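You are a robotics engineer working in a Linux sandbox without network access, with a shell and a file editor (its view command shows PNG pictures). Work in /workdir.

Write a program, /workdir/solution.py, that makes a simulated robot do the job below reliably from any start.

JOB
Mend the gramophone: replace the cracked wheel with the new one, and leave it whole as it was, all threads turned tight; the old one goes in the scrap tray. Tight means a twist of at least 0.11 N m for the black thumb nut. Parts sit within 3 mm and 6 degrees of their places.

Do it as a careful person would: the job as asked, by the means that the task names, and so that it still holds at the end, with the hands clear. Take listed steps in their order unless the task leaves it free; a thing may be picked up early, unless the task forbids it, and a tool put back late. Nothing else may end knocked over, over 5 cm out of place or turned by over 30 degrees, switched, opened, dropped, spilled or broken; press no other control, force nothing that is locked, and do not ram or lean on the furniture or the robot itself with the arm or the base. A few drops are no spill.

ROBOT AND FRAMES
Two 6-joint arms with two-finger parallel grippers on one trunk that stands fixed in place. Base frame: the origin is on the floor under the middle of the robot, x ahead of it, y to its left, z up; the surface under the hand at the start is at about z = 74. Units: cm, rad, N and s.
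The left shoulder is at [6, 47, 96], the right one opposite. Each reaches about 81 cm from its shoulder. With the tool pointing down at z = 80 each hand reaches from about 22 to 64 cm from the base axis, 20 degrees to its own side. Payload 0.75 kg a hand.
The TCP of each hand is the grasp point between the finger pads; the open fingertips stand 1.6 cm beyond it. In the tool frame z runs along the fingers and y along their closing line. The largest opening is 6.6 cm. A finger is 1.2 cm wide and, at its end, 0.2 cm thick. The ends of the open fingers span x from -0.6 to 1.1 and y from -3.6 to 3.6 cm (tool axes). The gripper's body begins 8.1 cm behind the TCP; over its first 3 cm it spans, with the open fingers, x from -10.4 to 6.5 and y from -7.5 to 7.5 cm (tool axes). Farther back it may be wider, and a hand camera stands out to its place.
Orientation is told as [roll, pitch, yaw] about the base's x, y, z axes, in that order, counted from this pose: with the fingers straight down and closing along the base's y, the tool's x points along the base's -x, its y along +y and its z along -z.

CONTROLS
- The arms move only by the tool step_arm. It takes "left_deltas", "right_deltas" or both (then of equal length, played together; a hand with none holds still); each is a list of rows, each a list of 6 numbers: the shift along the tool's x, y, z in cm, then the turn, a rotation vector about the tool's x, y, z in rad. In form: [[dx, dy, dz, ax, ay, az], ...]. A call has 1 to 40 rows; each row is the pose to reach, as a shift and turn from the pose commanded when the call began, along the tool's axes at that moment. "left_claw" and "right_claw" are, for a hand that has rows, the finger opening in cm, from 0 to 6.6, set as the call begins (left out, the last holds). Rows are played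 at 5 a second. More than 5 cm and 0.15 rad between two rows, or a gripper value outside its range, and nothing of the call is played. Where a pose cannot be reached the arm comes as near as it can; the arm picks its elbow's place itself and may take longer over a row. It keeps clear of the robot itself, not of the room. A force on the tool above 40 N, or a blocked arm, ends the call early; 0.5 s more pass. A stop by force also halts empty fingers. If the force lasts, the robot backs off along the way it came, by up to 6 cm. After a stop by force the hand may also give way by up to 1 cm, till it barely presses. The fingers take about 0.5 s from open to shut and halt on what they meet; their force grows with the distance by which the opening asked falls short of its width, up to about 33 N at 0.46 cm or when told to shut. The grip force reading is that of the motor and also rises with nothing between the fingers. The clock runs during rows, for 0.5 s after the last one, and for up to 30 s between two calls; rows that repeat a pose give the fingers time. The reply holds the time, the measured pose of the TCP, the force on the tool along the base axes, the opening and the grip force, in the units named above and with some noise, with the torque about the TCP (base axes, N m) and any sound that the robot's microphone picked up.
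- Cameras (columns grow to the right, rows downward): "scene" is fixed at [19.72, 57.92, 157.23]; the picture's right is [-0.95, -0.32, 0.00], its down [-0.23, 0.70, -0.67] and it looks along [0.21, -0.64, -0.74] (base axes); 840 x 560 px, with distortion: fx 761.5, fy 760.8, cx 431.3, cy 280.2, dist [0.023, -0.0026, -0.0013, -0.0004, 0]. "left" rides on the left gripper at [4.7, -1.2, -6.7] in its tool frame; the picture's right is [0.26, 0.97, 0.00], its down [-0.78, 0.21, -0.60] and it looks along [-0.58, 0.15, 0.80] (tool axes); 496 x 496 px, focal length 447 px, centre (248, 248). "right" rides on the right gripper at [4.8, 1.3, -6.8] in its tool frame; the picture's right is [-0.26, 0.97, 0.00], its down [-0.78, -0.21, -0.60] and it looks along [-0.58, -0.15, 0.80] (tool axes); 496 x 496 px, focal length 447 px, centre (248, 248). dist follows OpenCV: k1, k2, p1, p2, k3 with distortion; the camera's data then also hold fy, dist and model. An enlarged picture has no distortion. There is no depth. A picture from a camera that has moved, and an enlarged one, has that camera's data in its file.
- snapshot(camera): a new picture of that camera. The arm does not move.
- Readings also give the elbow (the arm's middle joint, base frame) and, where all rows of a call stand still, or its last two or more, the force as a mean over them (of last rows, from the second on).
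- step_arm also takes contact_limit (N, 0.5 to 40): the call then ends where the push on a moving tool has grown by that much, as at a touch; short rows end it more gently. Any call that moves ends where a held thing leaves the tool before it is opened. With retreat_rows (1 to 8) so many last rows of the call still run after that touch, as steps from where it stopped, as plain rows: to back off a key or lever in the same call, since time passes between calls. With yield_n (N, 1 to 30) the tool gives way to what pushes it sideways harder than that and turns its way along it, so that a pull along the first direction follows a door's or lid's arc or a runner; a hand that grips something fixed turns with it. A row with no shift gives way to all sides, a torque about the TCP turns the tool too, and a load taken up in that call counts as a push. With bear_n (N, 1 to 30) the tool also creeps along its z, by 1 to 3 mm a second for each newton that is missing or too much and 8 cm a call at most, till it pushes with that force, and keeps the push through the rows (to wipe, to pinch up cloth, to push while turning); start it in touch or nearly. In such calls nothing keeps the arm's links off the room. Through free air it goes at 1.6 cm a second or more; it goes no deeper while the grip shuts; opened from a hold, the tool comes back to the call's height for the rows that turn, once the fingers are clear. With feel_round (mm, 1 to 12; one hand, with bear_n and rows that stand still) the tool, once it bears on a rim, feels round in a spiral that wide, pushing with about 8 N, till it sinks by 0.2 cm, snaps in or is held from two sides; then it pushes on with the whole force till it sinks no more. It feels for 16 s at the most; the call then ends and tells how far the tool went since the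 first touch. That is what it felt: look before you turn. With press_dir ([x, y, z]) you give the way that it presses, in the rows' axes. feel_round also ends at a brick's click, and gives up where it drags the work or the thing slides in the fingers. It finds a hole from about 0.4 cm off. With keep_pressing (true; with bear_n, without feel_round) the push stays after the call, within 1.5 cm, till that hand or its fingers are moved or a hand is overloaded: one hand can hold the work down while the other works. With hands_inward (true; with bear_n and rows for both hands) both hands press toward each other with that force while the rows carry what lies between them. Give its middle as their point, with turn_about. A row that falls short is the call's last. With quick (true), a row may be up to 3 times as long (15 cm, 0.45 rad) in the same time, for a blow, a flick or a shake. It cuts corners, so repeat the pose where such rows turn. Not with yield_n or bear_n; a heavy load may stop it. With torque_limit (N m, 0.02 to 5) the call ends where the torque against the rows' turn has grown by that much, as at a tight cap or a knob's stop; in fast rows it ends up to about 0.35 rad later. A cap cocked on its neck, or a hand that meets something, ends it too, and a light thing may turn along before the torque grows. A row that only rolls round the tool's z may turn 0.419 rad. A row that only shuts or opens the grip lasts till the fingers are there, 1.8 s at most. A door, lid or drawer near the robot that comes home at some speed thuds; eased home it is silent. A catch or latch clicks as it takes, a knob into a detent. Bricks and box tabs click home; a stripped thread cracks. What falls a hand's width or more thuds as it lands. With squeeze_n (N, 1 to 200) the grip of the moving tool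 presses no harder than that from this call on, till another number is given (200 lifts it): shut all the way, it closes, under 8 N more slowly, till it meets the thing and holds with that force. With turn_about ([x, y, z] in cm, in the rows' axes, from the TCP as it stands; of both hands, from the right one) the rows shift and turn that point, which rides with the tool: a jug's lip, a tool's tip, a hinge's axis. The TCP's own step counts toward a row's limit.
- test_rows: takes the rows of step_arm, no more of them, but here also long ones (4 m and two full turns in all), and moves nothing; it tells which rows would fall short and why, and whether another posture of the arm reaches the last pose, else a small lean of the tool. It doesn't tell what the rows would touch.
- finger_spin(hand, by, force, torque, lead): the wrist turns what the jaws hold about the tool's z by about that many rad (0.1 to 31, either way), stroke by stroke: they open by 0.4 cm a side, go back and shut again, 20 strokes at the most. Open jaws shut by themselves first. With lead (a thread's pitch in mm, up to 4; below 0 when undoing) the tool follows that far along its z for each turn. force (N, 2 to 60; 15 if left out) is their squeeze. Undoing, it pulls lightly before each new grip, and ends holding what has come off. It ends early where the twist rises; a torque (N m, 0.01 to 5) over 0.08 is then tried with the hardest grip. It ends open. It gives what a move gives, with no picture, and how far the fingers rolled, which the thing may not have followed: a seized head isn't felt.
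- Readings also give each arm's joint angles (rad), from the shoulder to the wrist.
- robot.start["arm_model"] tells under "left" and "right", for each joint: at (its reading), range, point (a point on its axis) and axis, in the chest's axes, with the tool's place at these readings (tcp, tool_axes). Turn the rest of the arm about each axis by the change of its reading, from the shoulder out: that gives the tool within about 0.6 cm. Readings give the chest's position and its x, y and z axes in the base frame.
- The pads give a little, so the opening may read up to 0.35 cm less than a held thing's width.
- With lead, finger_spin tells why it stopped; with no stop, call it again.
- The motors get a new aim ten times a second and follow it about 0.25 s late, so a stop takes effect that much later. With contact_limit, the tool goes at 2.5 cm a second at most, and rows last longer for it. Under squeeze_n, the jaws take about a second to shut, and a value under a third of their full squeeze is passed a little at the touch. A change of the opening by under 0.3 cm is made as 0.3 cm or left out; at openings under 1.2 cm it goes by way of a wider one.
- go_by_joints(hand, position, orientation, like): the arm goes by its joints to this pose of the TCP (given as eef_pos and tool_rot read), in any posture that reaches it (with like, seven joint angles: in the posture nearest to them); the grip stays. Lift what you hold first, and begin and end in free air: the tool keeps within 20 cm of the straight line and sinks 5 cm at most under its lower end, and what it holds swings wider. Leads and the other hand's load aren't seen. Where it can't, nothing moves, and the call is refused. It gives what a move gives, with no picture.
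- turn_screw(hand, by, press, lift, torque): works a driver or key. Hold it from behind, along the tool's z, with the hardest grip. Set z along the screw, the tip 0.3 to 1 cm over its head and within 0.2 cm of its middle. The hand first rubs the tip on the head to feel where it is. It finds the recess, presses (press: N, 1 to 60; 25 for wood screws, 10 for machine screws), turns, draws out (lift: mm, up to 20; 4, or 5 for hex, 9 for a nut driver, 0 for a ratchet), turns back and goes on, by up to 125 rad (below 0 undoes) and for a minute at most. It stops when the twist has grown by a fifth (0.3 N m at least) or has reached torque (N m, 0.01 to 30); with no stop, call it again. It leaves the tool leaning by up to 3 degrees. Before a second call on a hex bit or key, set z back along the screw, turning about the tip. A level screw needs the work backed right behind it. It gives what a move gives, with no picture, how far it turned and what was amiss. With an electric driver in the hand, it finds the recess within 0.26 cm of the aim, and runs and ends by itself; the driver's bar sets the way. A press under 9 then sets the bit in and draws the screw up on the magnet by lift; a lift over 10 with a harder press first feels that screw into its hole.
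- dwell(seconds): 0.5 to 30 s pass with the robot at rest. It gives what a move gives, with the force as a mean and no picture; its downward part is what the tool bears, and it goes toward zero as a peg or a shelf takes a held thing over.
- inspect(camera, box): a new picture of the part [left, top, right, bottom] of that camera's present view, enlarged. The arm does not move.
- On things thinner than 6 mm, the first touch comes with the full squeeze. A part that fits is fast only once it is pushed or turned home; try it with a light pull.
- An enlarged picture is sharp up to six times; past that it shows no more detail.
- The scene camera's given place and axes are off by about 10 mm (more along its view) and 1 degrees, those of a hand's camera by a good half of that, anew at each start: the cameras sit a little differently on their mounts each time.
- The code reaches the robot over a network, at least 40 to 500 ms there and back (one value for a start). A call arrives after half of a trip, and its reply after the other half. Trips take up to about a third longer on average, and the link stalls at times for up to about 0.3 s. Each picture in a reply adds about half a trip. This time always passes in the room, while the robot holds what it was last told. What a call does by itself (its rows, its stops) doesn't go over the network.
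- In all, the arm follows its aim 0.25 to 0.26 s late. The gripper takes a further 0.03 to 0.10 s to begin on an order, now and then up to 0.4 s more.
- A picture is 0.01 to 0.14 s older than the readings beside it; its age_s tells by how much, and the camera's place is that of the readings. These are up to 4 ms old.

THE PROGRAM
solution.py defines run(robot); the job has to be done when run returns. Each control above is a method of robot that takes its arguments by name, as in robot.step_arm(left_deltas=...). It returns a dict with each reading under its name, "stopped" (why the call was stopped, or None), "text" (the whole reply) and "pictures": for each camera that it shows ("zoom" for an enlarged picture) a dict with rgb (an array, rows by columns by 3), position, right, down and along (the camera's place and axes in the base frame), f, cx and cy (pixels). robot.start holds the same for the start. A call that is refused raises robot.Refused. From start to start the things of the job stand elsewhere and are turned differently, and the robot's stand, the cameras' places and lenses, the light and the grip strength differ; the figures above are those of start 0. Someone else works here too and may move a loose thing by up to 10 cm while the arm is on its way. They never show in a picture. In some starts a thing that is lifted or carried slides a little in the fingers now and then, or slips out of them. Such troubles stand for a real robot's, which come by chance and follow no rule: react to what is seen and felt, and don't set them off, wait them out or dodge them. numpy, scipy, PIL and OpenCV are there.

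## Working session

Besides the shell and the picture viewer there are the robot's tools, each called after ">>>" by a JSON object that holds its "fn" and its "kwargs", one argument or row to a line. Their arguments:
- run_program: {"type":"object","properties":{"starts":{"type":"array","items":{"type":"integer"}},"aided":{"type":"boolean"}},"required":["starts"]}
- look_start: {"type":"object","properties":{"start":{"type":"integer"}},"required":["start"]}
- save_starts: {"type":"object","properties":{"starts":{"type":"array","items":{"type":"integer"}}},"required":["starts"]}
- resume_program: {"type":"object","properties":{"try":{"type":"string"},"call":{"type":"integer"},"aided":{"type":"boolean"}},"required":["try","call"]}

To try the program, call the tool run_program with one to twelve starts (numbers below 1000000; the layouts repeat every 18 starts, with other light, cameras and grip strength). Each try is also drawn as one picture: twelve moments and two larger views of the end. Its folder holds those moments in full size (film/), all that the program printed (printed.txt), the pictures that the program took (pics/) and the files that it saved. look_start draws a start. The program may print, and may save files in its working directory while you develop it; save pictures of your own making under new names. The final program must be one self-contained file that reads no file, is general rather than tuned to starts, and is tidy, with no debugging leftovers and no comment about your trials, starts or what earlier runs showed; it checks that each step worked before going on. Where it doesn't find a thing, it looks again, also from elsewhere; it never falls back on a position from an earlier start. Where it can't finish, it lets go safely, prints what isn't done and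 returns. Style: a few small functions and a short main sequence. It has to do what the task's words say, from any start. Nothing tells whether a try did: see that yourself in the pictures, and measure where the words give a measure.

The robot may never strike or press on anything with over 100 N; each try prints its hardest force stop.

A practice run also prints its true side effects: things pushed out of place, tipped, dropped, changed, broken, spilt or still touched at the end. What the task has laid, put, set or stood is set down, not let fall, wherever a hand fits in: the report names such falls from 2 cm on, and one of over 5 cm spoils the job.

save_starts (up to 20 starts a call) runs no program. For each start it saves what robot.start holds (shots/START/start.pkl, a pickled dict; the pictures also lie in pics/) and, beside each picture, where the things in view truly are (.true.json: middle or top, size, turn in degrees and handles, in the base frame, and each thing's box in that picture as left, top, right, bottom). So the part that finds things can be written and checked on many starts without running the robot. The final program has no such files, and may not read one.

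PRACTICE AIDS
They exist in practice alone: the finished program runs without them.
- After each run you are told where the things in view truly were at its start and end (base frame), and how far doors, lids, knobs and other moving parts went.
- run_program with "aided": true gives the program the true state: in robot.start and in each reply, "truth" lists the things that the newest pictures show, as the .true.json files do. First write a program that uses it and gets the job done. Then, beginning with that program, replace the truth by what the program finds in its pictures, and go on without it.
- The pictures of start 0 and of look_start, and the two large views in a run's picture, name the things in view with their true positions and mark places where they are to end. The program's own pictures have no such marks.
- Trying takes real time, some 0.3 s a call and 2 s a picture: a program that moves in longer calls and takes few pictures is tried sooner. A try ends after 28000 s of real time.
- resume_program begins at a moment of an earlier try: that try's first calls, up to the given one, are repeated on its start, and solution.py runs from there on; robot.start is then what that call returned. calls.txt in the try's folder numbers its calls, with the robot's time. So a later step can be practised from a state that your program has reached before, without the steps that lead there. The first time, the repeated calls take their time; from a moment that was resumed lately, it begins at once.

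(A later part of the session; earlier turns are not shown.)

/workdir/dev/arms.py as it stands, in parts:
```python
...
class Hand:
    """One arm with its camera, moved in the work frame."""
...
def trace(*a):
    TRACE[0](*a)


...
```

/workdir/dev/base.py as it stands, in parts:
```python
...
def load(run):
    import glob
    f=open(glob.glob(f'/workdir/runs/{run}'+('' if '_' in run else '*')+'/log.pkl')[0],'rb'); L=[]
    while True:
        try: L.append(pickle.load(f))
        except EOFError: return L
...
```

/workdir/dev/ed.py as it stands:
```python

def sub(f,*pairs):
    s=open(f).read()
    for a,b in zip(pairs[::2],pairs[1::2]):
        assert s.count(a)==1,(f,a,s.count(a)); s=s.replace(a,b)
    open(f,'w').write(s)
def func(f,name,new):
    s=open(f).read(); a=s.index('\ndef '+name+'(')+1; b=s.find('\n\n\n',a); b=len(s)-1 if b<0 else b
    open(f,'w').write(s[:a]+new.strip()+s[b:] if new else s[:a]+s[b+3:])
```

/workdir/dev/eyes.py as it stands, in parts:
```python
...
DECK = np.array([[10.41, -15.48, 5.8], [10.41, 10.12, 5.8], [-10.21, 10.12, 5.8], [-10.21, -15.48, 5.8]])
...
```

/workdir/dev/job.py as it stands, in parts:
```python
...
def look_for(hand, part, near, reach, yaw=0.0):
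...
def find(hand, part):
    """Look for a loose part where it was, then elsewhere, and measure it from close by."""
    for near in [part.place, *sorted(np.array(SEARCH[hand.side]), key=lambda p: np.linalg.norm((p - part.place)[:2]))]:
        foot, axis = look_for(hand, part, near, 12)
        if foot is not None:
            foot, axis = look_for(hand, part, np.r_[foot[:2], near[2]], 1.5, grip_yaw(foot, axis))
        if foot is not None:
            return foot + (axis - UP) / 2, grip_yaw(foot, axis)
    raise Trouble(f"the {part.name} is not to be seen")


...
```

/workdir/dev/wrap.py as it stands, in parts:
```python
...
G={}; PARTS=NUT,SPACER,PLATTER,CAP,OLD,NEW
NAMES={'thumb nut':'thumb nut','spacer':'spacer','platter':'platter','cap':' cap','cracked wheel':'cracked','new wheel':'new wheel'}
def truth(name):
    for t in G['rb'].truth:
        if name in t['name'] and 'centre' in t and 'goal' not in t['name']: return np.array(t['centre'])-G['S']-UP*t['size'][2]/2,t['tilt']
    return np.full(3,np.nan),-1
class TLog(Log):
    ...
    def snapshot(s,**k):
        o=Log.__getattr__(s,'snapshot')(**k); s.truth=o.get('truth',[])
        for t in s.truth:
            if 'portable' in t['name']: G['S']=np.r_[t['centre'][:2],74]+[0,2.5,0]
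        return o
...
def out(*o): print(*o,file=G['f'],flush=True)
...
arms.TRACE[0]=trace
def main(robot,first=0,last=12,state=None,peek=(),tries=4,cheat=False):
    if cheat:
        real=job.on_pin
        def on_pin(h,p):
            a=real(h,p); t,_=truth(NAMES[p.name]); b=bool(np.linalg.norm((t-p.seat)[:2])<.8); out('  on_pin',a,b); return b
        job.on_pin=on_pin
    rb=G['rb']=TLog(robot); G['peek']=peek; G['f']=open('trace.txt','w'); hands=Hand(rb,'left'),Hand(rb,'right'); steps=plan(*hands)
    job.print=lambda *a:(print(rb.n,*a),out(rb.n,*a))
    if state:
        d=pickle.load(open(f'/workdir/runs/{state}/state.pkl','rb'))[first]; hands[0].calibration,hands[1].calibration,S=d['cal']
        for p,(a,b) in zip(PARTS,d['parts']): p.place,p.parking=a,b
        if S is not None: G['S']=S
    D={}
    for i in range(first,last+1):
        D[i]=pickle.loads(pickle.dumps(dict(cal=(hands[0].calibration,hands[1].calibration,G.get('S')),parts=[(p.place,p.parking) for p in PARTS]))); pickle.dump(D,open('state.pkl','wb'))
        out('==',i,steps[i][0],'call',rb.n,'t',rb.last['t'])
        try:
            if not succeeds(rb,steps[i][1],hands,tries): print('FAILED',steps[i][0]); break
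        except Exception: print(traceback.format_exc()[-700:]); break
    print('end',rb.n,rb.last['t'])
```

>>> {"fn": "run_program", "kwargs": {
  "starts": [103,104,105,106,107,108,109,110,112,113,114,115]
}}

```text
start 103: the program ran to its end; ended at 855 s after 425 calls; force stops 0; side effects: none; picture: runs/030_start103/film.png
truly, at the start (base frame, cm): new wheel middle [33.3, -8.3, 75.4], turned -21.0 degrees; gramophone platter middle [43.5, 20.5, 82.6], turned -90.0 degrees; brass spacer middle [43.5, 20.5, 85.2], turned -90.0 degrees; black thumb nut middle [43.5, 20.5, 86.7], turned -90.0 degrees; scrap tray inside top [50.7, -4.8, 74.4], turned -81.0 degrees; red portable gramophone middle [43.5, 18.0, 80.4], turned -90.0 degrees; spares board middle [37.2, -10.3, 74.4], turned -85.0 degrees; gramophone leaflet middle [71.1, 23.5, 87.3], turned -88.0 degrees; scrap tray middle [50.7, -4.8, 75.5], turned -81.0 degrees; small yellow t-shirt middle [51.0, 64.2, 77.0], its own corners (two of the hem, then the upper outer ends) [[45.6, 62.6, 74.1], [46.9, 68.8, 74.1], [49.2, 73.7, 74.1], [55.5, 62.4, 74.1]], the middle of its top edge [49.9, 69.3, 77.3], 21% lying open
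truly, at the end (base frame, cm): gramophone platter middle [43.5, 20.5, 82.6], turned -90.0 degrees; brass spacer middle [43.4, 20.5, 85.2], turned -90.0 degrees; black thumb nut middle [43.5, 20.5, 86.7], turned -93.0 degrees; cracked wheel middle [50.7, -4.8, 74.9], turned -37.0 degrees; scrap tray inside top [50.8, -4.8, 74.4], turned -81.0 degrees; spares board middle [37.2, -10.3, 74.4], turned -85.0 degrees; red portable gramophone middle [43.5, 18.0, 80.4], turned -90.0 degrees; scrap tray middle [50.8, -4.8, 75.5], turned -81.0 degrees; gramophone leaflet middle [71.1, 23.5, 87.3], turned -88.0 degrees; small yellow t-shirt middle [51.0, 64.2, 77.0], its own corners (two of the hem, then the upper outer ends) [[45.6, 62.6, 74.1], [46.9, 68.8, 74.1], [49.2, 73.7, 74.1], [55.5, 62.4, 74.1]], the middle of its top edge [49.9, 69.3, 77.3], 21% lying open
The gramophone is mended.

start 104: the program ran to its end; ended at 857 s after 436 calls; force stops 0; side effects: none; picture: runs/030_start104/film.png
truly, at the start (base frame, cm): new wheel middle [35.1, -18.0, 75.4], turned 151.0 degrees; gramophone platter middle [48.5, 10.5, 82.6], turned -90.0 degrees; brass spacer middle [48.5, 10.5, 85.2], turned -90.0 degrees; black thumb nut middle [48.5, 10.5, 86.7], turned -90.0 degrees; scrap tray inside top [53.6, -14.2, 74.4], turned -80.0 degrees; spares board middle [39.2, -15.3, 74.4], turned -89.0 degrees; scrap tray middle [53.6, -14.2, 75.5], turned -80.0 degrees; red portable gramophone middle [48.5, 8.0, 80.4], turned -90.0 degrees
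truly, at the end (base frame, cm): gramophone platter middle [48.5, 10.5, 82.6], turned -90.0 degrees; brass spacer middle [48.5, 10.5, 85.2], turned -90.0 degrees; black thumb nut middle [48.5, 10.5, 86.7], turned -172.0 degrees; cracked wheel middle [53.2, -14.3, 74.9], turned -38.0 degrees; scrap tray inside top [53.6, -14.2, 74.4], turned -80.0 degrees; spares board middle [39.2, -15.3, 74.4], turned -89.0 degrees; red portable gramophone middle [48.5, 8.0, 80.4], turned -90.0 degrees; scrap tray middle [53.6, -14.2, 75.5], turned -80.0 degrees; gramophone leaflet middle [76.9, 12.9, 87.3], turned -83.0 degrees
The gramophone is mended.

start 105: the program ran to its end; ended at 827 s after 426 calls; force stops 0; side effects: none; picture: runs/030_start105/film.png
truly, at the start (base frame, cm): new wheel middle [30.5, -14.7, 75.4], turned 98.0 degrees; gramophone platter middle [43.5, 10.5, 82.6], turned -90.0 degrees; brass spacer middle [43.5, 10.5, 85.2], turned -90.0 degrees; black thumb nut middle [43.5, 10.5, 86.7], turned -90.0 degrees; scrap tray inside top [50.6, -19.0, 74.4], turned -100.0 degrees; spares board middle [32.6, -15.7, 74.4], turned -100.0 degrees; scrap tray middle [50.6, -19.0, 75.5], turned -100.0 degrees; red portable gramophone middle [43.5, 8.0, 80.4], turned -90.0 degrees; light tent light switch middle [39.4, -54.0, 84.3], turned to -10.0 degrees (shut -10.0, open 10.0)
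truly, at the end (base frame, cm): gramophone platter middle [43.5, 10.6, 82.6], turned -90.0 degrees; brass spacer middle [43.5, 10.5, 85.2], turned -91.0 degrees; black thumb nut middle [43.6, 10.6, 86.7], turned -109.0 degrees; cracked wheel middle [50.5, -19.1, 74.9], turned -39.0 degrees; scrap tray inside top [50.7, -18.9, 74.4], turned -100.0 degrees; spares board middle [32.6, -15.7, 74.4], turned -100.0 degrees; red portable gramophone middle [43.6, 8.1, 80.4], turned -90.0 degrees; scrap tray middle [50.7, -18.9, 75.5], turned -100.0 degrees; gramophone leaflet middle [66.7, 14.2, 87.3], turned -92.0 degrees; light tent light switch middle [39.4, -54.0, 84.3], turned to -10.0 degrees (shut -10.0, open 10.0); small yellow t-shirt middle [51.0, 54.2, 77.0], its own corners (two of the hem, then the upper outer ends) [[45.6, 52.6, 74.1], [46.8, 58.8, 74.1], [49.2, 63.8, 74.1], [55.5, 52.4, 74.1]], the middle of its top edge [49.8, 59.3, 77.3], 21% lying open
truly, parts that move: light tent light switch turns from -10 (shut) to 10 (open) degrees: -10 at the start, -10 to -10 on the way, -10 at the end
The gramophone is mended.

start 106: the program ran to its end; ended at 948 s after 442 calls; force stops 0; side effects: none; picture: runs/030_start106/film.png
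truly, at the start (base frame, cm): new wheel middle [39.8, -11.2, 75.2], turned 129.0 degrees; gramophone platter middle [48.5, 10.5, 82.6], turned -90.0 degrees; brass spacer middle [48.5, 10.5, 85.2], turned -90.0 degrees; black thumb nut middle [48.5, 10.5, 86.7], turned -90.0 degrees; scrap tray inside top [53.9, -15.8, 74.4], turned -98.0 degrees; red portable gramophone middle [48.5, 8.0, 80.4], turned -90.0 degrees; spares board middle [37.8, -16.6, 74.4], turned -97.0 degrees; scrap tray middle [53.9, -15.8, 75.5], turned -98.0 degrees
truly, at the end (base frame, cm): gramophone platter middle [48.5, 10.6, 82.6], turned -91.0 degrees; brass spacer middle [48.5, 10.6, 85.2], turned -90.0 degrees; black thumb nut middle [48.5, 10.5, 86.7], turned -106.0 degrees; cracked wheel middle [54.3, -15.9, 74.9], turned -37.0 degrees; scrap tray inside top [54.1, -15.9, 74.4], turned -99.0 degrees; spares board middle [37.7, -16.6, 74.4], turned -97.0 degrees; red portable gramophone middle [48.5, 8.0, 80.4], turned -90.0 degrees; scrap tray middle [54.1, -15.9, 75.5], turned -99.0 degrees; small yellow t-shirt middle [56.0, 54.2, 77.0], its own corners (two of the hem, then the upper outer ends) [[50.6, 52.6, 74.1], [51.8, 58.8, 74.1], [54.2, 63.8, 74.1], [60.5, 52.4, 74.1]], the middle of its top edge [54.8, 59.3, 77.3], 21% lying open; gramophone leaflet middle [74.0, -2.6, 87.3], turned -85.0 degrees
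The gramophone is mended.

start 107: the program ran to its end; ended at 909 s after 441 calls; force stops 0; side effects: none; picture: runs/030_start107/film.png
truly, at the start (base frame, cm): new wheel middle [35.4, -12.0, 75.4], turned 173.0 degrees; gramophone platter middle [48.5, 20.5, 82.6], turned -90.0 degrees; brass spacer middle [48.5, 20.5, 85.2], turned -90.0 degrees; black thumb nut middle [48.5, 20.5, 86.7], turned -90.0 degrees; scrap tray inside top [55.0, -12.9, 74.4], turned -121.0 degrees; spares board middle [36.1, -7.1, 74.4], turned -82.0 degrees; red portable gramophone middle [48.5, 18.0, 80.4], turned -90.0 degrees; scrap tray middle [55.0, -12.9, 75.5], turned -121.0 degrees
truly, at the end (base frame, cm): gramophone platter middle [48.2, 20.8, 82.6], turned -89.0 degrees; brass spacer middle [48.3, 20.8, 85.2], turned -89.0 degrees; black thumb nut middle [48.3, 20.7, 86.7], turned -119.0 degrees; cracked wheel middle [55.2, -12.6, 74.9], turned -28.0 degrees; scrap tray inside top [55.1, -12.9, 74.4], turned -121.0 degrees; spares board middle [36.1, -7.0, 74.4], turned -82.0 degrees; scrap tray middle [55.1, -12.9, 75.5], turned -121.0 degrees; red portable gramophone middle [48.3, 18.2, 80.4], turned -89.0 degrees; gramophone leaflet middle [77.2, 12.2, 87.3], turned -95.0 degrees
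truly, parts that move: props drawer slides from 0 (shut) to 328 (open) mm: 0 at the start, 0 to 0 on the way, 0 at the end
The gramophone is mended.

start 108: the program ran to its end; ended at 843 s after 408 calls; force stops 0; side effects: none; picture: runs/030_start108/film.png
truly, at the start (base frame, cm): new wheel middle [31.9, -6.3, 75.2], turned -52.0 degrees; gramophone platter middle [43.5, 15.5, 82.6], turned -90.0 degrees; brass spacer middle [43.5, 15.5, 85.2], turned -90.0 degrees; black thumb nut middle [43.5, 15.5, 86.7], turned -90.0 degrees; scrap tray inside top [50.1, -11.4, 74.4], turned -95.0 degrees; spares board middle [33.9, -12.7, 74.4], turned -105.0 degrees; scrap tray middle [50.1, -11.4, 75.5], turned -95.0 degrees; red portable gramophone middle [43.5, 13.0, 80.4], turned -90.0 degrees
truly, at the end (base frame, cm): gramophone platter middle [43.4, 15.6, 82.6], turned -90.0 degrees; brass spacer middle [43.4, 15.6, 85.2], turned -89.0 degrees; black thumb nut middle [43.4, 15.6, 86.7], turned -110.0 degrees; cracked wheel middle [50.3, -10.8, 74.9], turned -38.0 degrees; scrap tray inside top [50.1, -11.5, 74.4], turned -95.0 degrees; spares board middle [33.9, -12.8, 74.4], turned -105.0 degrees; red portable gramophone middle [43.5, 13.1, 80.4], turned -90.0 degrees; scrap tray middle [50.1, -11.5, 75.5], turned -95.0 degrees; gramophone leaflet middle [71.3, 12.3, 87.3], turned -89.0 degrees; small yellow t-shirt middle [51.0, 59.2, 77.0], its own corners (two of the hem, then the upper outer ends) [[45.6, 57.6, 74.1], [46.9, 63.8, 74.1], [49.2, 68.7, 74.1], [55.5, 57.4, 74.1]], the middle of its top edge [49.8, 64.3, 77.3], 21% lying open
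The gramophone is mended.

start 109: the program ran to its end; ended at 892 s after 425 calls; force stops 0; side effects: none; picture: runs/030_start109/film.png
truly, at the start (base frame, cm): new wheel middle [33.8, -15.8, 75.4], turned -28.0 degrees; gramophone platter middle [43.5, 10.5, 82.6], turned -90.0 degrees; brass spacer middle [43.5, 10.5, 85.2], turned -90.0 degrees; black thumb nut middle [43.5, 10.5, 86.7], turned -90.0 degrees; scrap tray inside top [50.0, -15.7, 74.4], turned -70.0 degrees; spares board middle [30.8, -19.8, 74.4], turned -98.0 degrees; scrap tray middle [50.0, -15.7, 75.5], turned -70.0 degrees; red portable gramophone middle [43.5, 8.0, 80.4], turned -90.0 degrees
truly, at the end (base frame, cm): gramophone platter middle [43.5, 10.5, 82.6], turned -92.0 degrees; brass spacer middle [43.5, 10.5, 85.2], turned -90.0 degrees; black thumb nut middle [43.5, 10.5, 86.7], turned -86.0 degrees; cracked wheel middle [50.1, -15.9, 74.9], turned -43.0 degrees; scrap tray inside top [50.2, -15.7, 74.4], turned -70.0 degrees; spares board middle [30.7, -19.8, 74.4], turned -98.0 degrees; red portable gramophone middle [43.5, 8.0, 80.4], turned -90.0 degrees; scrap tray middle [50.2, -15.7, 75.5], turned -70.0 degrees; gramophone leaflet middle [70.6, 6.3, 87.3], turned -94.0 degrees; red top cross middle [63.9, 20.5, 138.9], turned -90.0 degrees
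The gramophone is mended.

start 110: the program ran to its end; ended at 888 s after 424 calls; force stops 0; side effects: none; picture: runs/030_start110/film.png
truly, at the start (base frame, cm): new wheel middle [44.0, -13.0, 75.3], turned -162.0 degrees; gramophone platter middle [48.5, 15.5, 82.6], turned -90.0 degrees; brass spacer middle [48.5, 15.5, 85.2], turned -90.0 degrees; black thumb nut middle [48.5, 15.5, 86.7], turned -90.0 degrees; scrap tray inside top [54.7, -15.1, 74.4], turned -89.0 degrees; red portable gramophone middle [48.5, 13.0, 80.4], turned -90.0 degrees; spares board middle [39.6, -10.9, 74.4], turned -105.0 degrees; gramophone leaflet middle [76.1, 15.2, 87.3], turned -100.0 degrees; scrap tray middle [54.7, -15.1, 75.5], turned -89.0 degrees
truly, at the end (base frame, cm): gramophone platter middle [48.5, 15.5, 82.6], turned -95.0 degrees; brass spacer middle [48.5, 15.5, 85.2], turned -92.0 degrees; black thumb nut middle [48.5, 15.5, 86.7], turned -98.0 degrees; cracked wheel middle [54.9, -15.1, 74.9], turned -38.0 degrees; scrap tray inside top [54.7, -15.4, 74.4], turned -89.0 degrees; spares board middle [39.6, -10.9, 74.4], turned -105.0 degrees; red portable gramophone middle [48.5, 13.0, 80.4], turned -90.0 degrees; scrap tray middle [54.7, -15.4, 75.5], turned -89.0 degrees; gramophone leaflet middle [76.1, 15.2, 87.3], turned -100.0 degrees
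The gramophone is mended.

start 112: the program ran to its end; ended at 885 s after 421 calls; force stops 0; side effects: none; picture: runs/030_start112/film.png
truly, at the start (base frame, cm): new wheel middle [30.1, -9.1, 75.4], turned -179.0 degrees; gramophone platter middle [43.5, 15.5, 82.6], turned -90.0 degrees; brass spacer middle [43.5, 15.5, 85.2], turned -90.0 degrees; black thumb nut middle [43.5, 15.5, 86.7], turned -90.0 degrees; scrap tray inside top [47.6, -17.1, 74.4], turned -108.0 degrees; spares board middle [34.5, -12.0, 74.4], turned -90.0 degrees; red portable gramophone middle [43.5, 13.0, 80.4], turned -90.0 degrees; scrap tray middle [47.6, -17.1, 75.5], turned -108.0 degrees; gramophone leaflet middle [72.1, 17.8, 87.3], turned -87.0 degrees
truly, at the end (base frame, cm): gramophone platter middle [43.4, 15.5, 82.6], turned -90.0 degrees; brass spacer middle [43.5, 15.5, 85.2], turned -91.0 degrees; black thumb nut middle [43.5, 15.5, 86.7], turned -107.0 degrees; cracked wheel middle [47.8, -17.0, 74.9], turned -38.0 degrees; scrap tray inside top [47.8, -17.0, 74.4], turned -107.0 degrees; spares board middle [34.5, -12.0, 74.4], turned -90.0 degrees; scrap tray middle [47.8, -17.0, 75.5], turned -107.0 degrees; red portable gramophone middle [43.5, 13.0, 80.4], turned -90.0 degrees; gramophone leaflet middle [72.1, 17.8, 87.3], turned -87.0 degrees
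The gramophone is mended.

start 113: the program ran to its end; ended at 809 s after 408 calls; force stops 0; side effects: none; picture: runs/030_start113/film.png
truly, at the start (base frame, cm): new wheel middle [32.7, -21.0, 75.2], turned 50.0 degrees; gramophone platter middle [43.5, 10.5, 82.6], turned -90.0 degrees; brass spacer middle [43.5, 10.5, 85.2], turned -90.0 degrees; black thumb nut middle [43.5, 10.5, 86.7], turned -90.0 degrees; scrap tray inside top [47.0, -18.6, 74.4], turned -84.0 degrees; spares board middle [34.3, -14.8, 74.4], turned -84.0 degrees; scrap tray middle [47.0, -18.6, 75.5], turned -84.0 degrees; red portable gramophone middle [43.5, 8.0, 80.4], turned -90.0 degrees; gramophone leaflet middle [70.4, 15.9, 87.3], turned -88.0 degrees
truly, at the end (base frame, cm): gramophone platter middle [43.5, 10.6, 82.6], turned -89.0 degrees; brass spacer middle [43.5, 10.6, 85.2], turned -90.0 degrees; black thumb nut middle [43.5, 10.6, 86.7], turned -95.0 degrees; cracked wheel middle [47.2, -19.1, 74.9], turned -37.0 degrees; scrap tray inside top [47.2, -18.7, 74.4], turned -84.0 degrees; spares board middle [34.3, -14.8, 74.4], turned -84.0 degrees; scrap tray middle [47.2, -18.7, 75.5], turned -84.0 degrees; red portable gramophone middle [43.5, 8.1, 80.4], turned -90.0 degrees; gramophone leaflet middle [70.4, 15.9, 87.3], turned -88.0 degrees
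The gramophone is mended.

start 114: the program ran to its end; ended at 917 s after 419 calls; force stops 0; side effects: none; picture: runs/030_start114/film.png
truly, at the start (base frame, cm): new wheel middle [36.8, -8.2, 75.4], turned 161.0 degrees; gramophone platter middle [43.5, 15.5, 82.6], turned -90.0 degrees; brass spacer middle [43.5, 15.5, 85.2], turned -90.0 degrees; black thumb nut middle [43.5, 15.5, 86.7], turned -90.0 degrees; scrap tray inside top [48.4, -14.8, 74.4], turned -100.0 degrees; spares board middle [34.1, -12.1, 74.4], turned -108.0 degrees; red portable gramophone middle [43.5, 13.0, 80.4], turned -90.0 degrees; scrap tray middle [48.4, -14.8, 75.5], turned -100.0 degrees
truly, at the end (base frame, cm): gramophone platter middle [43.5, 15.5, 82.6], turned -90.0 degrees; brass spacer middle [43.5, 15.5, 85.2], turned -92.0 degrees; black thumb nut middle [43.5, 15.5, 86.7], turned -131.0 degrees; cracked wheel middle [48.3, -15.1, 74.9], turned -38.0 degrees; scrap tray inside top [48.5, -14.8, 74.4], turned -100.0 degrees; spares board middle [34.1, -12.1, 74.4], turned -108.0 degrees; scrap tray middle [48.5, -14.8, 75.5], turned -100.0 degrees; red portable gramophone middle [43.5, 13.0, 80.4], turned -90.0 degrees; gramophone leaflet middle [73.5, 18.4, 87.3], turned -93.0 degrees
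The gramophone is mended.

start 115: the program ran to its end; ended at 868 s after 455 calls; force stops 0; side effects: none; picture: runs/030_start115/film.png
truly, at the start (base frame, cm): new wheel middle [43.4, -14.4, 75.4], turned -108.0 degrees; gramophone platter middle [53.5, 15.5, 82.6], turned -90.0 degrees; brass spacer middle [53.5, 15.5, 85.2], turned -90.0 degrees; black thumb nut middle [53.5, 15.5, 86.7], turned -90.0 degrees; scrap tray inside top [58.0, -13.4, 74.4], turned -88.0 degrees; spares board middle [44.1, -10.0, 74.4], turned -73.0 degrees; red portable gramophone middle [53.5, 13.0, 80.4], turned -90.0 degrees; scrap tray middle [58.0, -13.4, 75.5], turned -88.0 degrees
truly, at the end (base frame, cm): gramophone platter middle [53.5, 15.5, 82.6], turned -89.0 degrees; brass spacer middle [53.5, 15.6, 85.2], turned -90.0 degrees; black thumb nut middle [53.5, 15.6, 86.7], turned -107.0 degrees; cracked wheel middle [58.1, -13.6, 74.9], turned -37.0 degrees; scrap tray inside top [58.2, -13.3, 74.4], turned -88.0 degrees; spares board middle [44.1, -10.1, 74.4], turned -73.0 degrees; red portable gramophone middle [53.5, 13.1, 80.4], turned -90.0 degrees; scrap tray middle [58.2, -13.3, 75.5], turned -88.0 degrees; gramophone leaflet middle [79.2, 18.7, 87.3], turned -98.0 degrees; small yellow t-shirt middle [61.0, 59.2, 77.0], its own corners (two of the hem, then the upper outer ends) [[55.6, 57.6, 74.1], [56.8, 63.8, 74.1], [59.2, 68.8, 74.1], [65.5, 57.4, 74.1]], the middle of its top edge [59.8, 64.3, 77.3], 21% lying open
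The gramophone is mended.
```

```bash
cd /workdir; cp solution.py dev/solution_v1.py; cd dev; python - <<'E'
import base,glob,os,re,numpy as np
for d in sorted(glob.glob('../runs/02[78]_*')):
    run=os.path.basename(d); T=open(d+'/trace.txt').read()
    if '== 12' not in T: continue
    T=T[T.index('== 12'):]; L=base.load(run)
    yaw=[t['yaw'] for n,k,o in L if n=='snapshot' for t in o.get('truth',[]) if 'thumb nut' in t['name'] and 'yaw' in t][-1]
    o=[]
    for l in T.splitlines():
        m=re.match(r'(\d+) (stroke|tight).*Tz(\S+)',l)
        if m: o.append(f"{m.group(2)[0]}{m.group(3)}@{L[int(m.group(1))][2]['left_joint angles'][6]:.2f}")
    print(run,yaw,' '.join(o))
E
```

```text
027_start10 -120.0 s0.12@-2.83 s0.1@-2.83 s0.06@-2.83 s0.09@-2.82 s0.1@-2.81 s0.08@-2.81 s0.25@-2.81 s-0.28@2.56 t0.27@-0.02 t0.34@-0.07 t0.52@-0.11
027_start16 -113.0 s0.09@-2.84 s0.11@-2.83 s0.11@-2.83 s0.09@-2.82 s0.05@-2.83 s0.07@-2.82 s0.22@-2.83 s-0.27@2.67 t0.27@-0.03 t0.28@-0.08 t0.35@-0.13 t0.45@-0.17
027_start17 -110.0 s0.12@-2.82 s0.15@-2.81 s0.1@-2.80 s0.11@-2.81 s0.08@-2.80 s0.09@-2.81 s0.08@-2.81 s-0.28@2.40 t0.25@-0.02 t0.42@-0.06
028_start2 -123.0 s0.12@-2.89 s0.11@-2.88 s0.05@-2.88 s0.07@-2.88 s0.05@-2.87 s0.09@-2.89 s0.17@-2.88 s-0.27@2.39 t0.26@-0.08 t0.31@-0.13 t0.18@-0.18 t0.36@-0.23
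028_start25 -109.0 s0.08@-2.85 s0.11@-2.84 s0.09@-2.84 s0.06@-2.86 s0.07@-2.83 s0.08@-2.85 s0.14@-2.85 s-0.26@2.62 t0.26@-0.04 t0.62@-0.08
028_start36 -87.0 s0.15@-2.86 s0.08@-2.85 s0.11@-2.85 s0.05@-2.85 s0.07@-2.85 s0.09@-2.86 s0.27@-2.85 s-0.27@2.67 t0.24@-0.06 t0.27@-0.11 t0.28@-0.16 t0.49@-0.20
028_start41 -92.0 s0.09@-2.84 s0.08@-2.84 s0.08@-2.83 s0.06@-2.83 s0.08@-2.83 s0.1@-2.83 s-0.29@-2.72 t0.27@-0.02 t0.22@-0.07 t0.57@-0.11
028_start44 -96.0 s0.1@-2.80 s0.07@-2.80 s0.09@-2.79 s0.09@-2.80 s0.07@-2.79 s0.11@-2.79 s0.2@-2.79 s-0.26@2.68 t0.21@-0.01 t0.26@-0.06 t0.25@-0.10 t0.26@-0.15 t0.38@-0.20
028_start45 -80.0 s0.09@-2.91 s0.06@-2.90 s0.06@-2.90 s0.09@-2.89 s0.07@-2.90 s0.09@-2.89 s-0.24@-2.78 t0.27@-0.09 t0.39@-0.13
028_start50 -82.0 s0.07@-2.90 s0.13@-2.91 s0.08@-2.89 s0.06@-2.88 s0.08@-2.89 s0.12@-2.89 s0.28@-2.90 s-0.3@2.61 t0.53@-0.10
```

View /workdir/runs/030_start104/film.png

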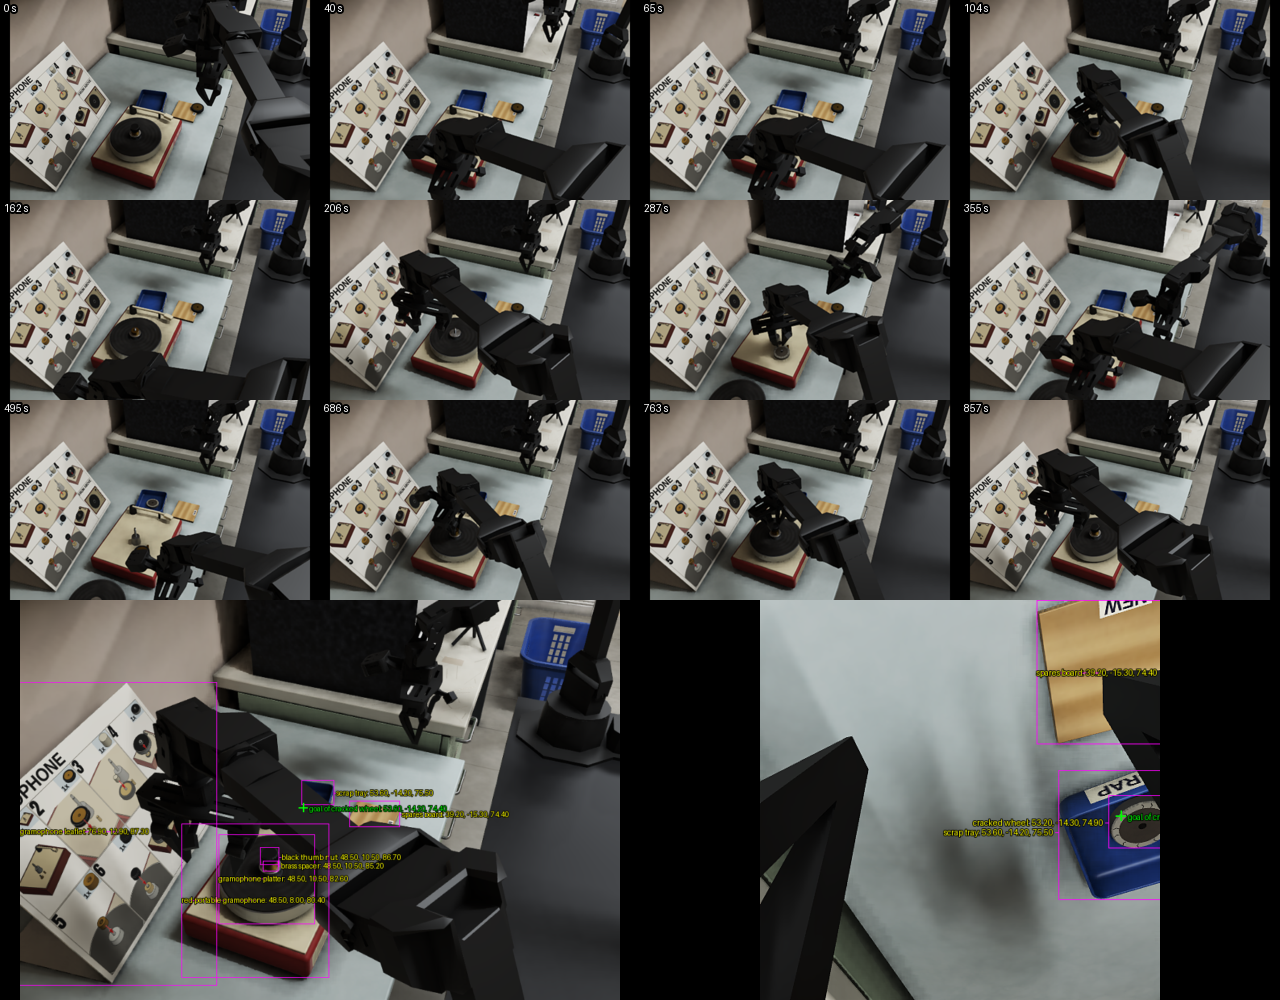

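```bash
cd /workdir; grep -h "heard" runs/02[678]_*/trace.txt | sed 's/.*heard/heard/' | sed 's/[0-9.]* s//g' | sort | uniq -c; tail -12 runs/028_start44/trace.txt | cut -c1-120; grep -n "stroke" runs/028_start44/trace.txt | head -2 | cut -c1-80
cat > solution.py <<'E'
def run(robot):
    def roll(a,claw):
        r=robot.step_arm(left_deltas=[[0]*6,[0,0,0,0,0,a/2],[0,0,0,0,0,a]],left_claw=claw)
        return f"{r['left_joint angles'][6]:.2f}:{r['left_ft_torque'][2]}"+''.join(l for l in r['text'].splitlines() if 'heard' in l)
    def yaw():
        return [(t['yaw'],t['centre'][2]) for t in robot.snapshot(camera='left')['truth'] if 'thumb nut' in t['name'] and 'yaw' in t]
    print('open',[roll(-0.03,4.4) for _ in range(4)],yaw())
    roll(0,0)
    for k in range(4): print('undo',' '.join(roll(-0.025,0) for _ in range(8)),yaw())
    for k in range(6): print('do',' '.join(roll(0.025,0) for _ in range(8)),yaw())
E
```

```text
     11 heard: pop']
     11 heard:nap']
443 stroke thumb nut est [ 0.14 -0.03  0.32] F[ 0.8 -2.5 -2.5] Tz0.09 w2.66  
446 stroke thumb nut est [0.06 0.02 0.3 ] F[ 0.  -1.8 -0.2] Tz0.07 w2.63  
449 stroke thumb nut est [ 0.11 -0.    0.23] F[ 3.9 -3.2  0.9] Tz0.11 w2.63  
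452 stroke thumb nut est [0.05 0.03 0.17] F[ 3.3 -4.2 -0.3] Tz0.2 w2.66  
455 stroke thumb nut est [0.03 0.04 0.17] F[ 0.8 -0.5  3.2] Tz-0.26 w2.66 stopped in row 6 (left hand): the torque grew 
459 tight thumb nut est [ 0.11 -0.02  0.03] F[-1.6  1.4 -0.4] Tz0.21 w2.66  
460 tight thumb nut est [ 0.1  -0.01  0.03] F[-3.2  1.3  0.5] Tz0.26 w2.63  
461 tight thumb nut est [ 0.07 -0.03 -0.  ] F[-5.9  4.2 -0.4] Tz0.25 w2.63  
462 tight thumb nut est [ 0.06 -0.02 -0.  ] F[-7.6  4.3  0.7] Tz0.26 w2.63  
463 tight thumb nut est [ 0.06 -0.02 -0.  ] F[-3.2  2.   0.4] Tz0.38 w2.63  
469 deck [-0.   -0.01 -0.    0.  ] [48.5 15.5 74. ]
469 find thumb nut [ 0.12 -0.3  11.62] err [ 0.12 -0.3  -0.28] 0 0 0.53
7:61 stroke thumb nut est [0.02 0.06 0.06] F[1.1 0.3 5.7] Tz-0.08 w2.63  
8:64 stroke thumb nut est [ 0.09 -0.03  0.2 ] F[-0.9  1.1  3.5] Tz-0.08 w2.63  
```

>>> {"fn": "resume_program", "kwargs": {
  "try": "028_start44",
  "call": 463,
  "aided": true
}}

```text
start 44: the program ran to its end; ended at 1056 s after 96 calls; force stops 0; side effects: gram nut is still touched; picture: runs/031_start44/film.png
truly, at the start (base frame, cm): new wheel middle [42.8, -17.3, 75.4], turned -48.0 degrees; gramophone platter middle [48.5, 15.5, 82.6], turned -90.0 degrees; brass spacer middle [48.5, 15.5, 85.2], turned -90.0 degrees; black thumb nut middle [48.5, 15.5, 86.7], turned -90.0 degrees; scrap tray inside top [56.0, -15.5, 74.4], turned -119.0 degrees; spares board middle [39.9, -12.5, 74.4], turned -91.0 degrees; red portable gramophone middle [48.5, 13.0, 80.4], turned -90.0 degrees; scrap tray middle [56.0, -15.5, 75.5], turned -119.0 degrees
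truly, at the end (base frame, cm): gramophone platter middle [48.5, 15.5, 82.6], turned -91.0 degrees; brass spacer middle [48.4, 15.5, 85.2], turned -90.0 degrees; black thumb nut middle [48.5, 15.5, 86.7], turned -96.0 degrees; cracked wheel middle [56.4, -15.9, 74.9], turned -38.0 degrees; scrap tray inside top [56.0, -15.4, 74.4], turned -119.0 degrees; red portable gramophone middle [48.5, 13.0, 80.4], turned -90.0 degrees; spares board middle [39.9, -12.5, 74.4], turned -91.0 degrees; gramophone leaflet middle [75.1, 17.6, 87.3], turned -99.0 degrees; scrap tray middle [56.0, -15.4, 75.5], turned -119.0 degrees
truly, parts that move: props drawer slides from 0 (shut) to 328 (open) mm: 0 at the start, 0 to 0 on the way, 0 at the end
open ['-0.20:-0.06', '-0.17:-0.06', '-0.14:-0.07', '-0.10:-0.03'] [(-96.0, 86.7)]
undo -0.09:-0.26 -0.06:-0.26 -0.04:-0.23 -0.01:-0.23 0.02:-0.27 0.04:-0.26 0.07:-0.2 0.09:-0.22 [(-85.0, 86.7)]
undo 0.12:-0.18 0.14:-0.18 0.17:-0.21 0.19:-0.16 0.22:-0.14 0.24:-0.16 0.27:-0.17 0.29:-0.13 [(-74.0, 86.7)]
undo 0.32:-0.11 0.34:-0.1 0.37:-0.07 0.39:-0.09 0.42:-0.07 0.44:-0.1 0.47:-0.1 0.49:-0.08 [(-62.0, 86.7)]
undo 0.52:-0.08 0.55:-0.09 0.57:-0.04 0.59:-0.12 0.62:-0.08 0.64:-0.06 0.67:-0.07 0.70:-0.1 [(-50.0, 86.7)]
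do 0.68:0.1 0.66:0.05 0.64:0.08 0.61:0.09 0.59:0.1 0.56:0.11 0.54:0.08 0.51:0.06 [(-61.0, 86.7)]
do 0.48:0.09 0.46:0.1 0.43:0.05 0.41:0.09 0.38:0.1 0.36:0.07 0.33:0.11 0.31:0.13 [(-72.0, 86.7)]
do 0.28:0.13 0.26:0.13 0.24:0.16 0.21:0.17 0.18:0.13 0.16:0.18 0.14:0.2 0.12:0.16 [(-80.0, 86.7)]
do 0.09:0.16 0.07:0.19 0.04:0.24 0.02:0.25 -0.01:0.23 -0.04:0.27 -0.06:0.26 -0.09:0.26 [(-91.0, 86.7)]
do -0.11:0.24 -0.13:0.25 -0.16:0.24 -0.18:0.26 -0.21:0.35 -0.23:0.44 -0.25:0.51 -0.28:0.58 [(-96.0, 86.7)]
do -0.30:0.59 -0.33:0.5 -0.35:0.46 -0.38:0.45 -0.41:0.44 -0.43:0.48 -0.45:0.42 -0.48:0.41 [(-96.0, 86.7)]
```

>>> {"fn": "resume_program", "kwargs": {
  "try": "028_start44",
  "call": 60,
  "aided": true
}}

```text
start 44: the program ran to its end; ended at 206 s after 96 calls; force stops 0; side effects: gram nut is still touched; picture: runs/032_start44/film.png
truly, at the start (base frame, cm): new wheel middle [42.8, -17.3, 75.4], turned -48.0 degrees; gramophone platter middle [48.5, 15.5, 82.6], turned -90.0 degrees; brass spacer middle [48.5, 15.5, 85.2], turned -90.0 degrees; black thumb nut middle [48.5, 15.5, 86.7], turned -90.0 degrees; scrap tray inside top [56.0, -15.5, 74.4], turned -119.0 degrees; spares board middle [39.9, -12.5, 74.4], turned -91.0 degrees; red portable gramophone middle [48.5, 13.0, 80.4], turned -90.0 degrees; scrap tray middle [56.0, -15.5, 75.5], turned -119.0 degrees
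truly, at the end (base frame, cm): new wheel middle [42.8, -17.3, 75.4], turned -48.0 degrees; gramophone platter middle [48.5, 15.5, 82.6], turned -90.0 degrees; brass spacer middle [48.5, 15.5, 85.2], turned -90.0 degrees; black thumb nut middle [48.5, 15.5, 86.7], turned -90.0 degrees; scrap tray inside top [56.0, -15.5, 74.4], turned -119.0 degrees; red portable gramophone middle [48.5, 13.0, 80.4], turned -90.0 degrees; spares board middle [39.9, -12.5, 74.4], turned -91.0 degrees; gramophone leaflet middle [75.1, 17.6, 87.3], turned -99.0 degrees; scrap tray middle [56.0, -15.5, 75.5], turned -119.0 degrees
open ['-2.78:-0.04', '-2.75:-0.07', '-2.72:-0.02', '-2.69:-0.05'] [(-90.0, 86.7)]
undo -2.68:-0.28 -2.64:-0.26 -2.63:-0.25 -2.61:-0.25 -2.58:-0.3 -2.56:-0.28 -2.52:-0.27 -2.50:-0.25 [(-79.0, 86.7)]
undo -2.48:-0.24 -2.45:-0.25 -2.43:-0.21 -2.40:-0.17 -2.37:-0.2 -2.35:-0.15 -2.32:-0.14 -2.30:-0.16 [(-67.0, 86.7)]
undo -2.27:-0.13 -2.25:-0.14 -2.22:-0.11 -2.20:-0.12 -2.17:-0.11 -2.14:-0.08 -2.12:-0.1 -2.10:-0.16 [(-55.0, 86.7)]
undo -2.08:-0.1 -2.05:-0.11 -2.02:-0.08 -2.00:-0.08 -1.97:-0.09 -1.95:-0.11 -1.92:-0.1 -1.90:-0.08 [(-44.0, 86.7)]
do -1.90:0.08 -1.93:0.09 -1.96:0.11 -1.98:0.09 -2.01:0.12 -2.03:0.08 -2.05:0.08 -2.08:0.06 [(-54.0, 86.7)]
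do -2.10:0.07 -2.13:0.1 -2.15:0.11 -2.18:0.09 -2.20:0.07 -2.23:0.11 -2.26:0.08 -2.29:0.12 [(-66.0, 86.7)]
do -2.31:0.12 -2.33:0.16 -2.36:0.14 -2.38:0.17 -2.40:0.14 -2.43:0.21 -2.45:0.18 -2.48:0.24 [(-77.0, 86.7)]
do -2.50:0.18 -2.53:0.23 -2.55:0.22 -2.58:0.24 -2.60:0.26 -2.62:0.24 -2.64:0.26 -2.68:0.23 [(-88.0, 86.7)]
do -2.70:0.28 -2.72:0.33 -2.74:0.42 -2.76:0.52 -2.79:0.62 -2.82:0.55 -2.84:0.59 -2.87:0.45 [(-90.0, 86.7)]
do -2.90:0.46 -2.92:0.46 -2.95:0.41 -2.97:0.41 -3.00:0.37 -3.02:0.35 -3.04:0.31 -3.05:0.27 [(-90.0, 86.7)]
```

```bash
cd /workdir/dev; python - <<'E'
from ed import *
sub('wrap.py','def main(robot,first=0,last=12,state=None,peek=(),tries=4,cheat=False):\n','''def inject(rng):
    real=Hand.play
    def play(self,rows,claw=None,**o):
        rows=np.array(rows,float); d=np.linalg.norm(rows[:,:3],axis=1); part=self.load
        if part and G.get('left') and d[-1]>2.5:
            if d[-1]>G['left']:
                k=int(np.argmax(d>=G['left'])); G['left']=None
                if k: real(self,rows[:k],claw,**o)
                self.load=None; real(self,rows[:2],min(6.6,part.width+1.2)); self.load=part
                G['rb'].dwell(seconds=1); G['rb'].snapshot(camera=self.side); a=truth(NAMES[part.name])
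                if a[1]<0: G['rb'].snapshot(camera='scene'); a=truth(NAMES[part.name])
                out(G['rb'].n,'DROP',part.name,self.place,*a)
                return real(self,np.zeros((3,6)),0)
            G['left']-=d[-1]
        return real(self,rows,claw,**o)
    Hand.play=play
def main(robot,first=0,last=12,state=None,peek=(),tries=4,cheat=False,drops=0,quiet=False):
    rng=np.random.default_rng(int(abs(sum(robot.start['left_eef_pos'])*100)))
    if drops: inject(rng)
''',"""        try:
            if not succeeds""","""        G['left']=(drops.get(i) if isinstance(drops,dict) else rng.uniform(3,32) if rng.random()<drops else None)
        try:
            if not succeeds""","job.print=lambda *a:(print(rb.n,*a),out(rb.n,*a))","job.print=lambda *a:(quiet or print(rb.n,*a),out(rb.n,*a))")
sub('job.py','''        if foot is not None:
            foot, axis = look_for(hand, part, np.r_''','''        if foot is None or (near[2] > 3) != all((DECK.min(0) < foot)[:2] & (foot < DECK.max(0))[:2]):
            continue
        foot, axis = look_for(hand, part, np.r_''')
E
cat > ../solution.py <<'E'
import sys; sys.path.insert(0,'/workdir/dev')
import wrap
def run(robot): wrap.main(robot,peek=('over',),tries=3,drops=0.45,quiet=True)
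E
```

```text
(no output)
```

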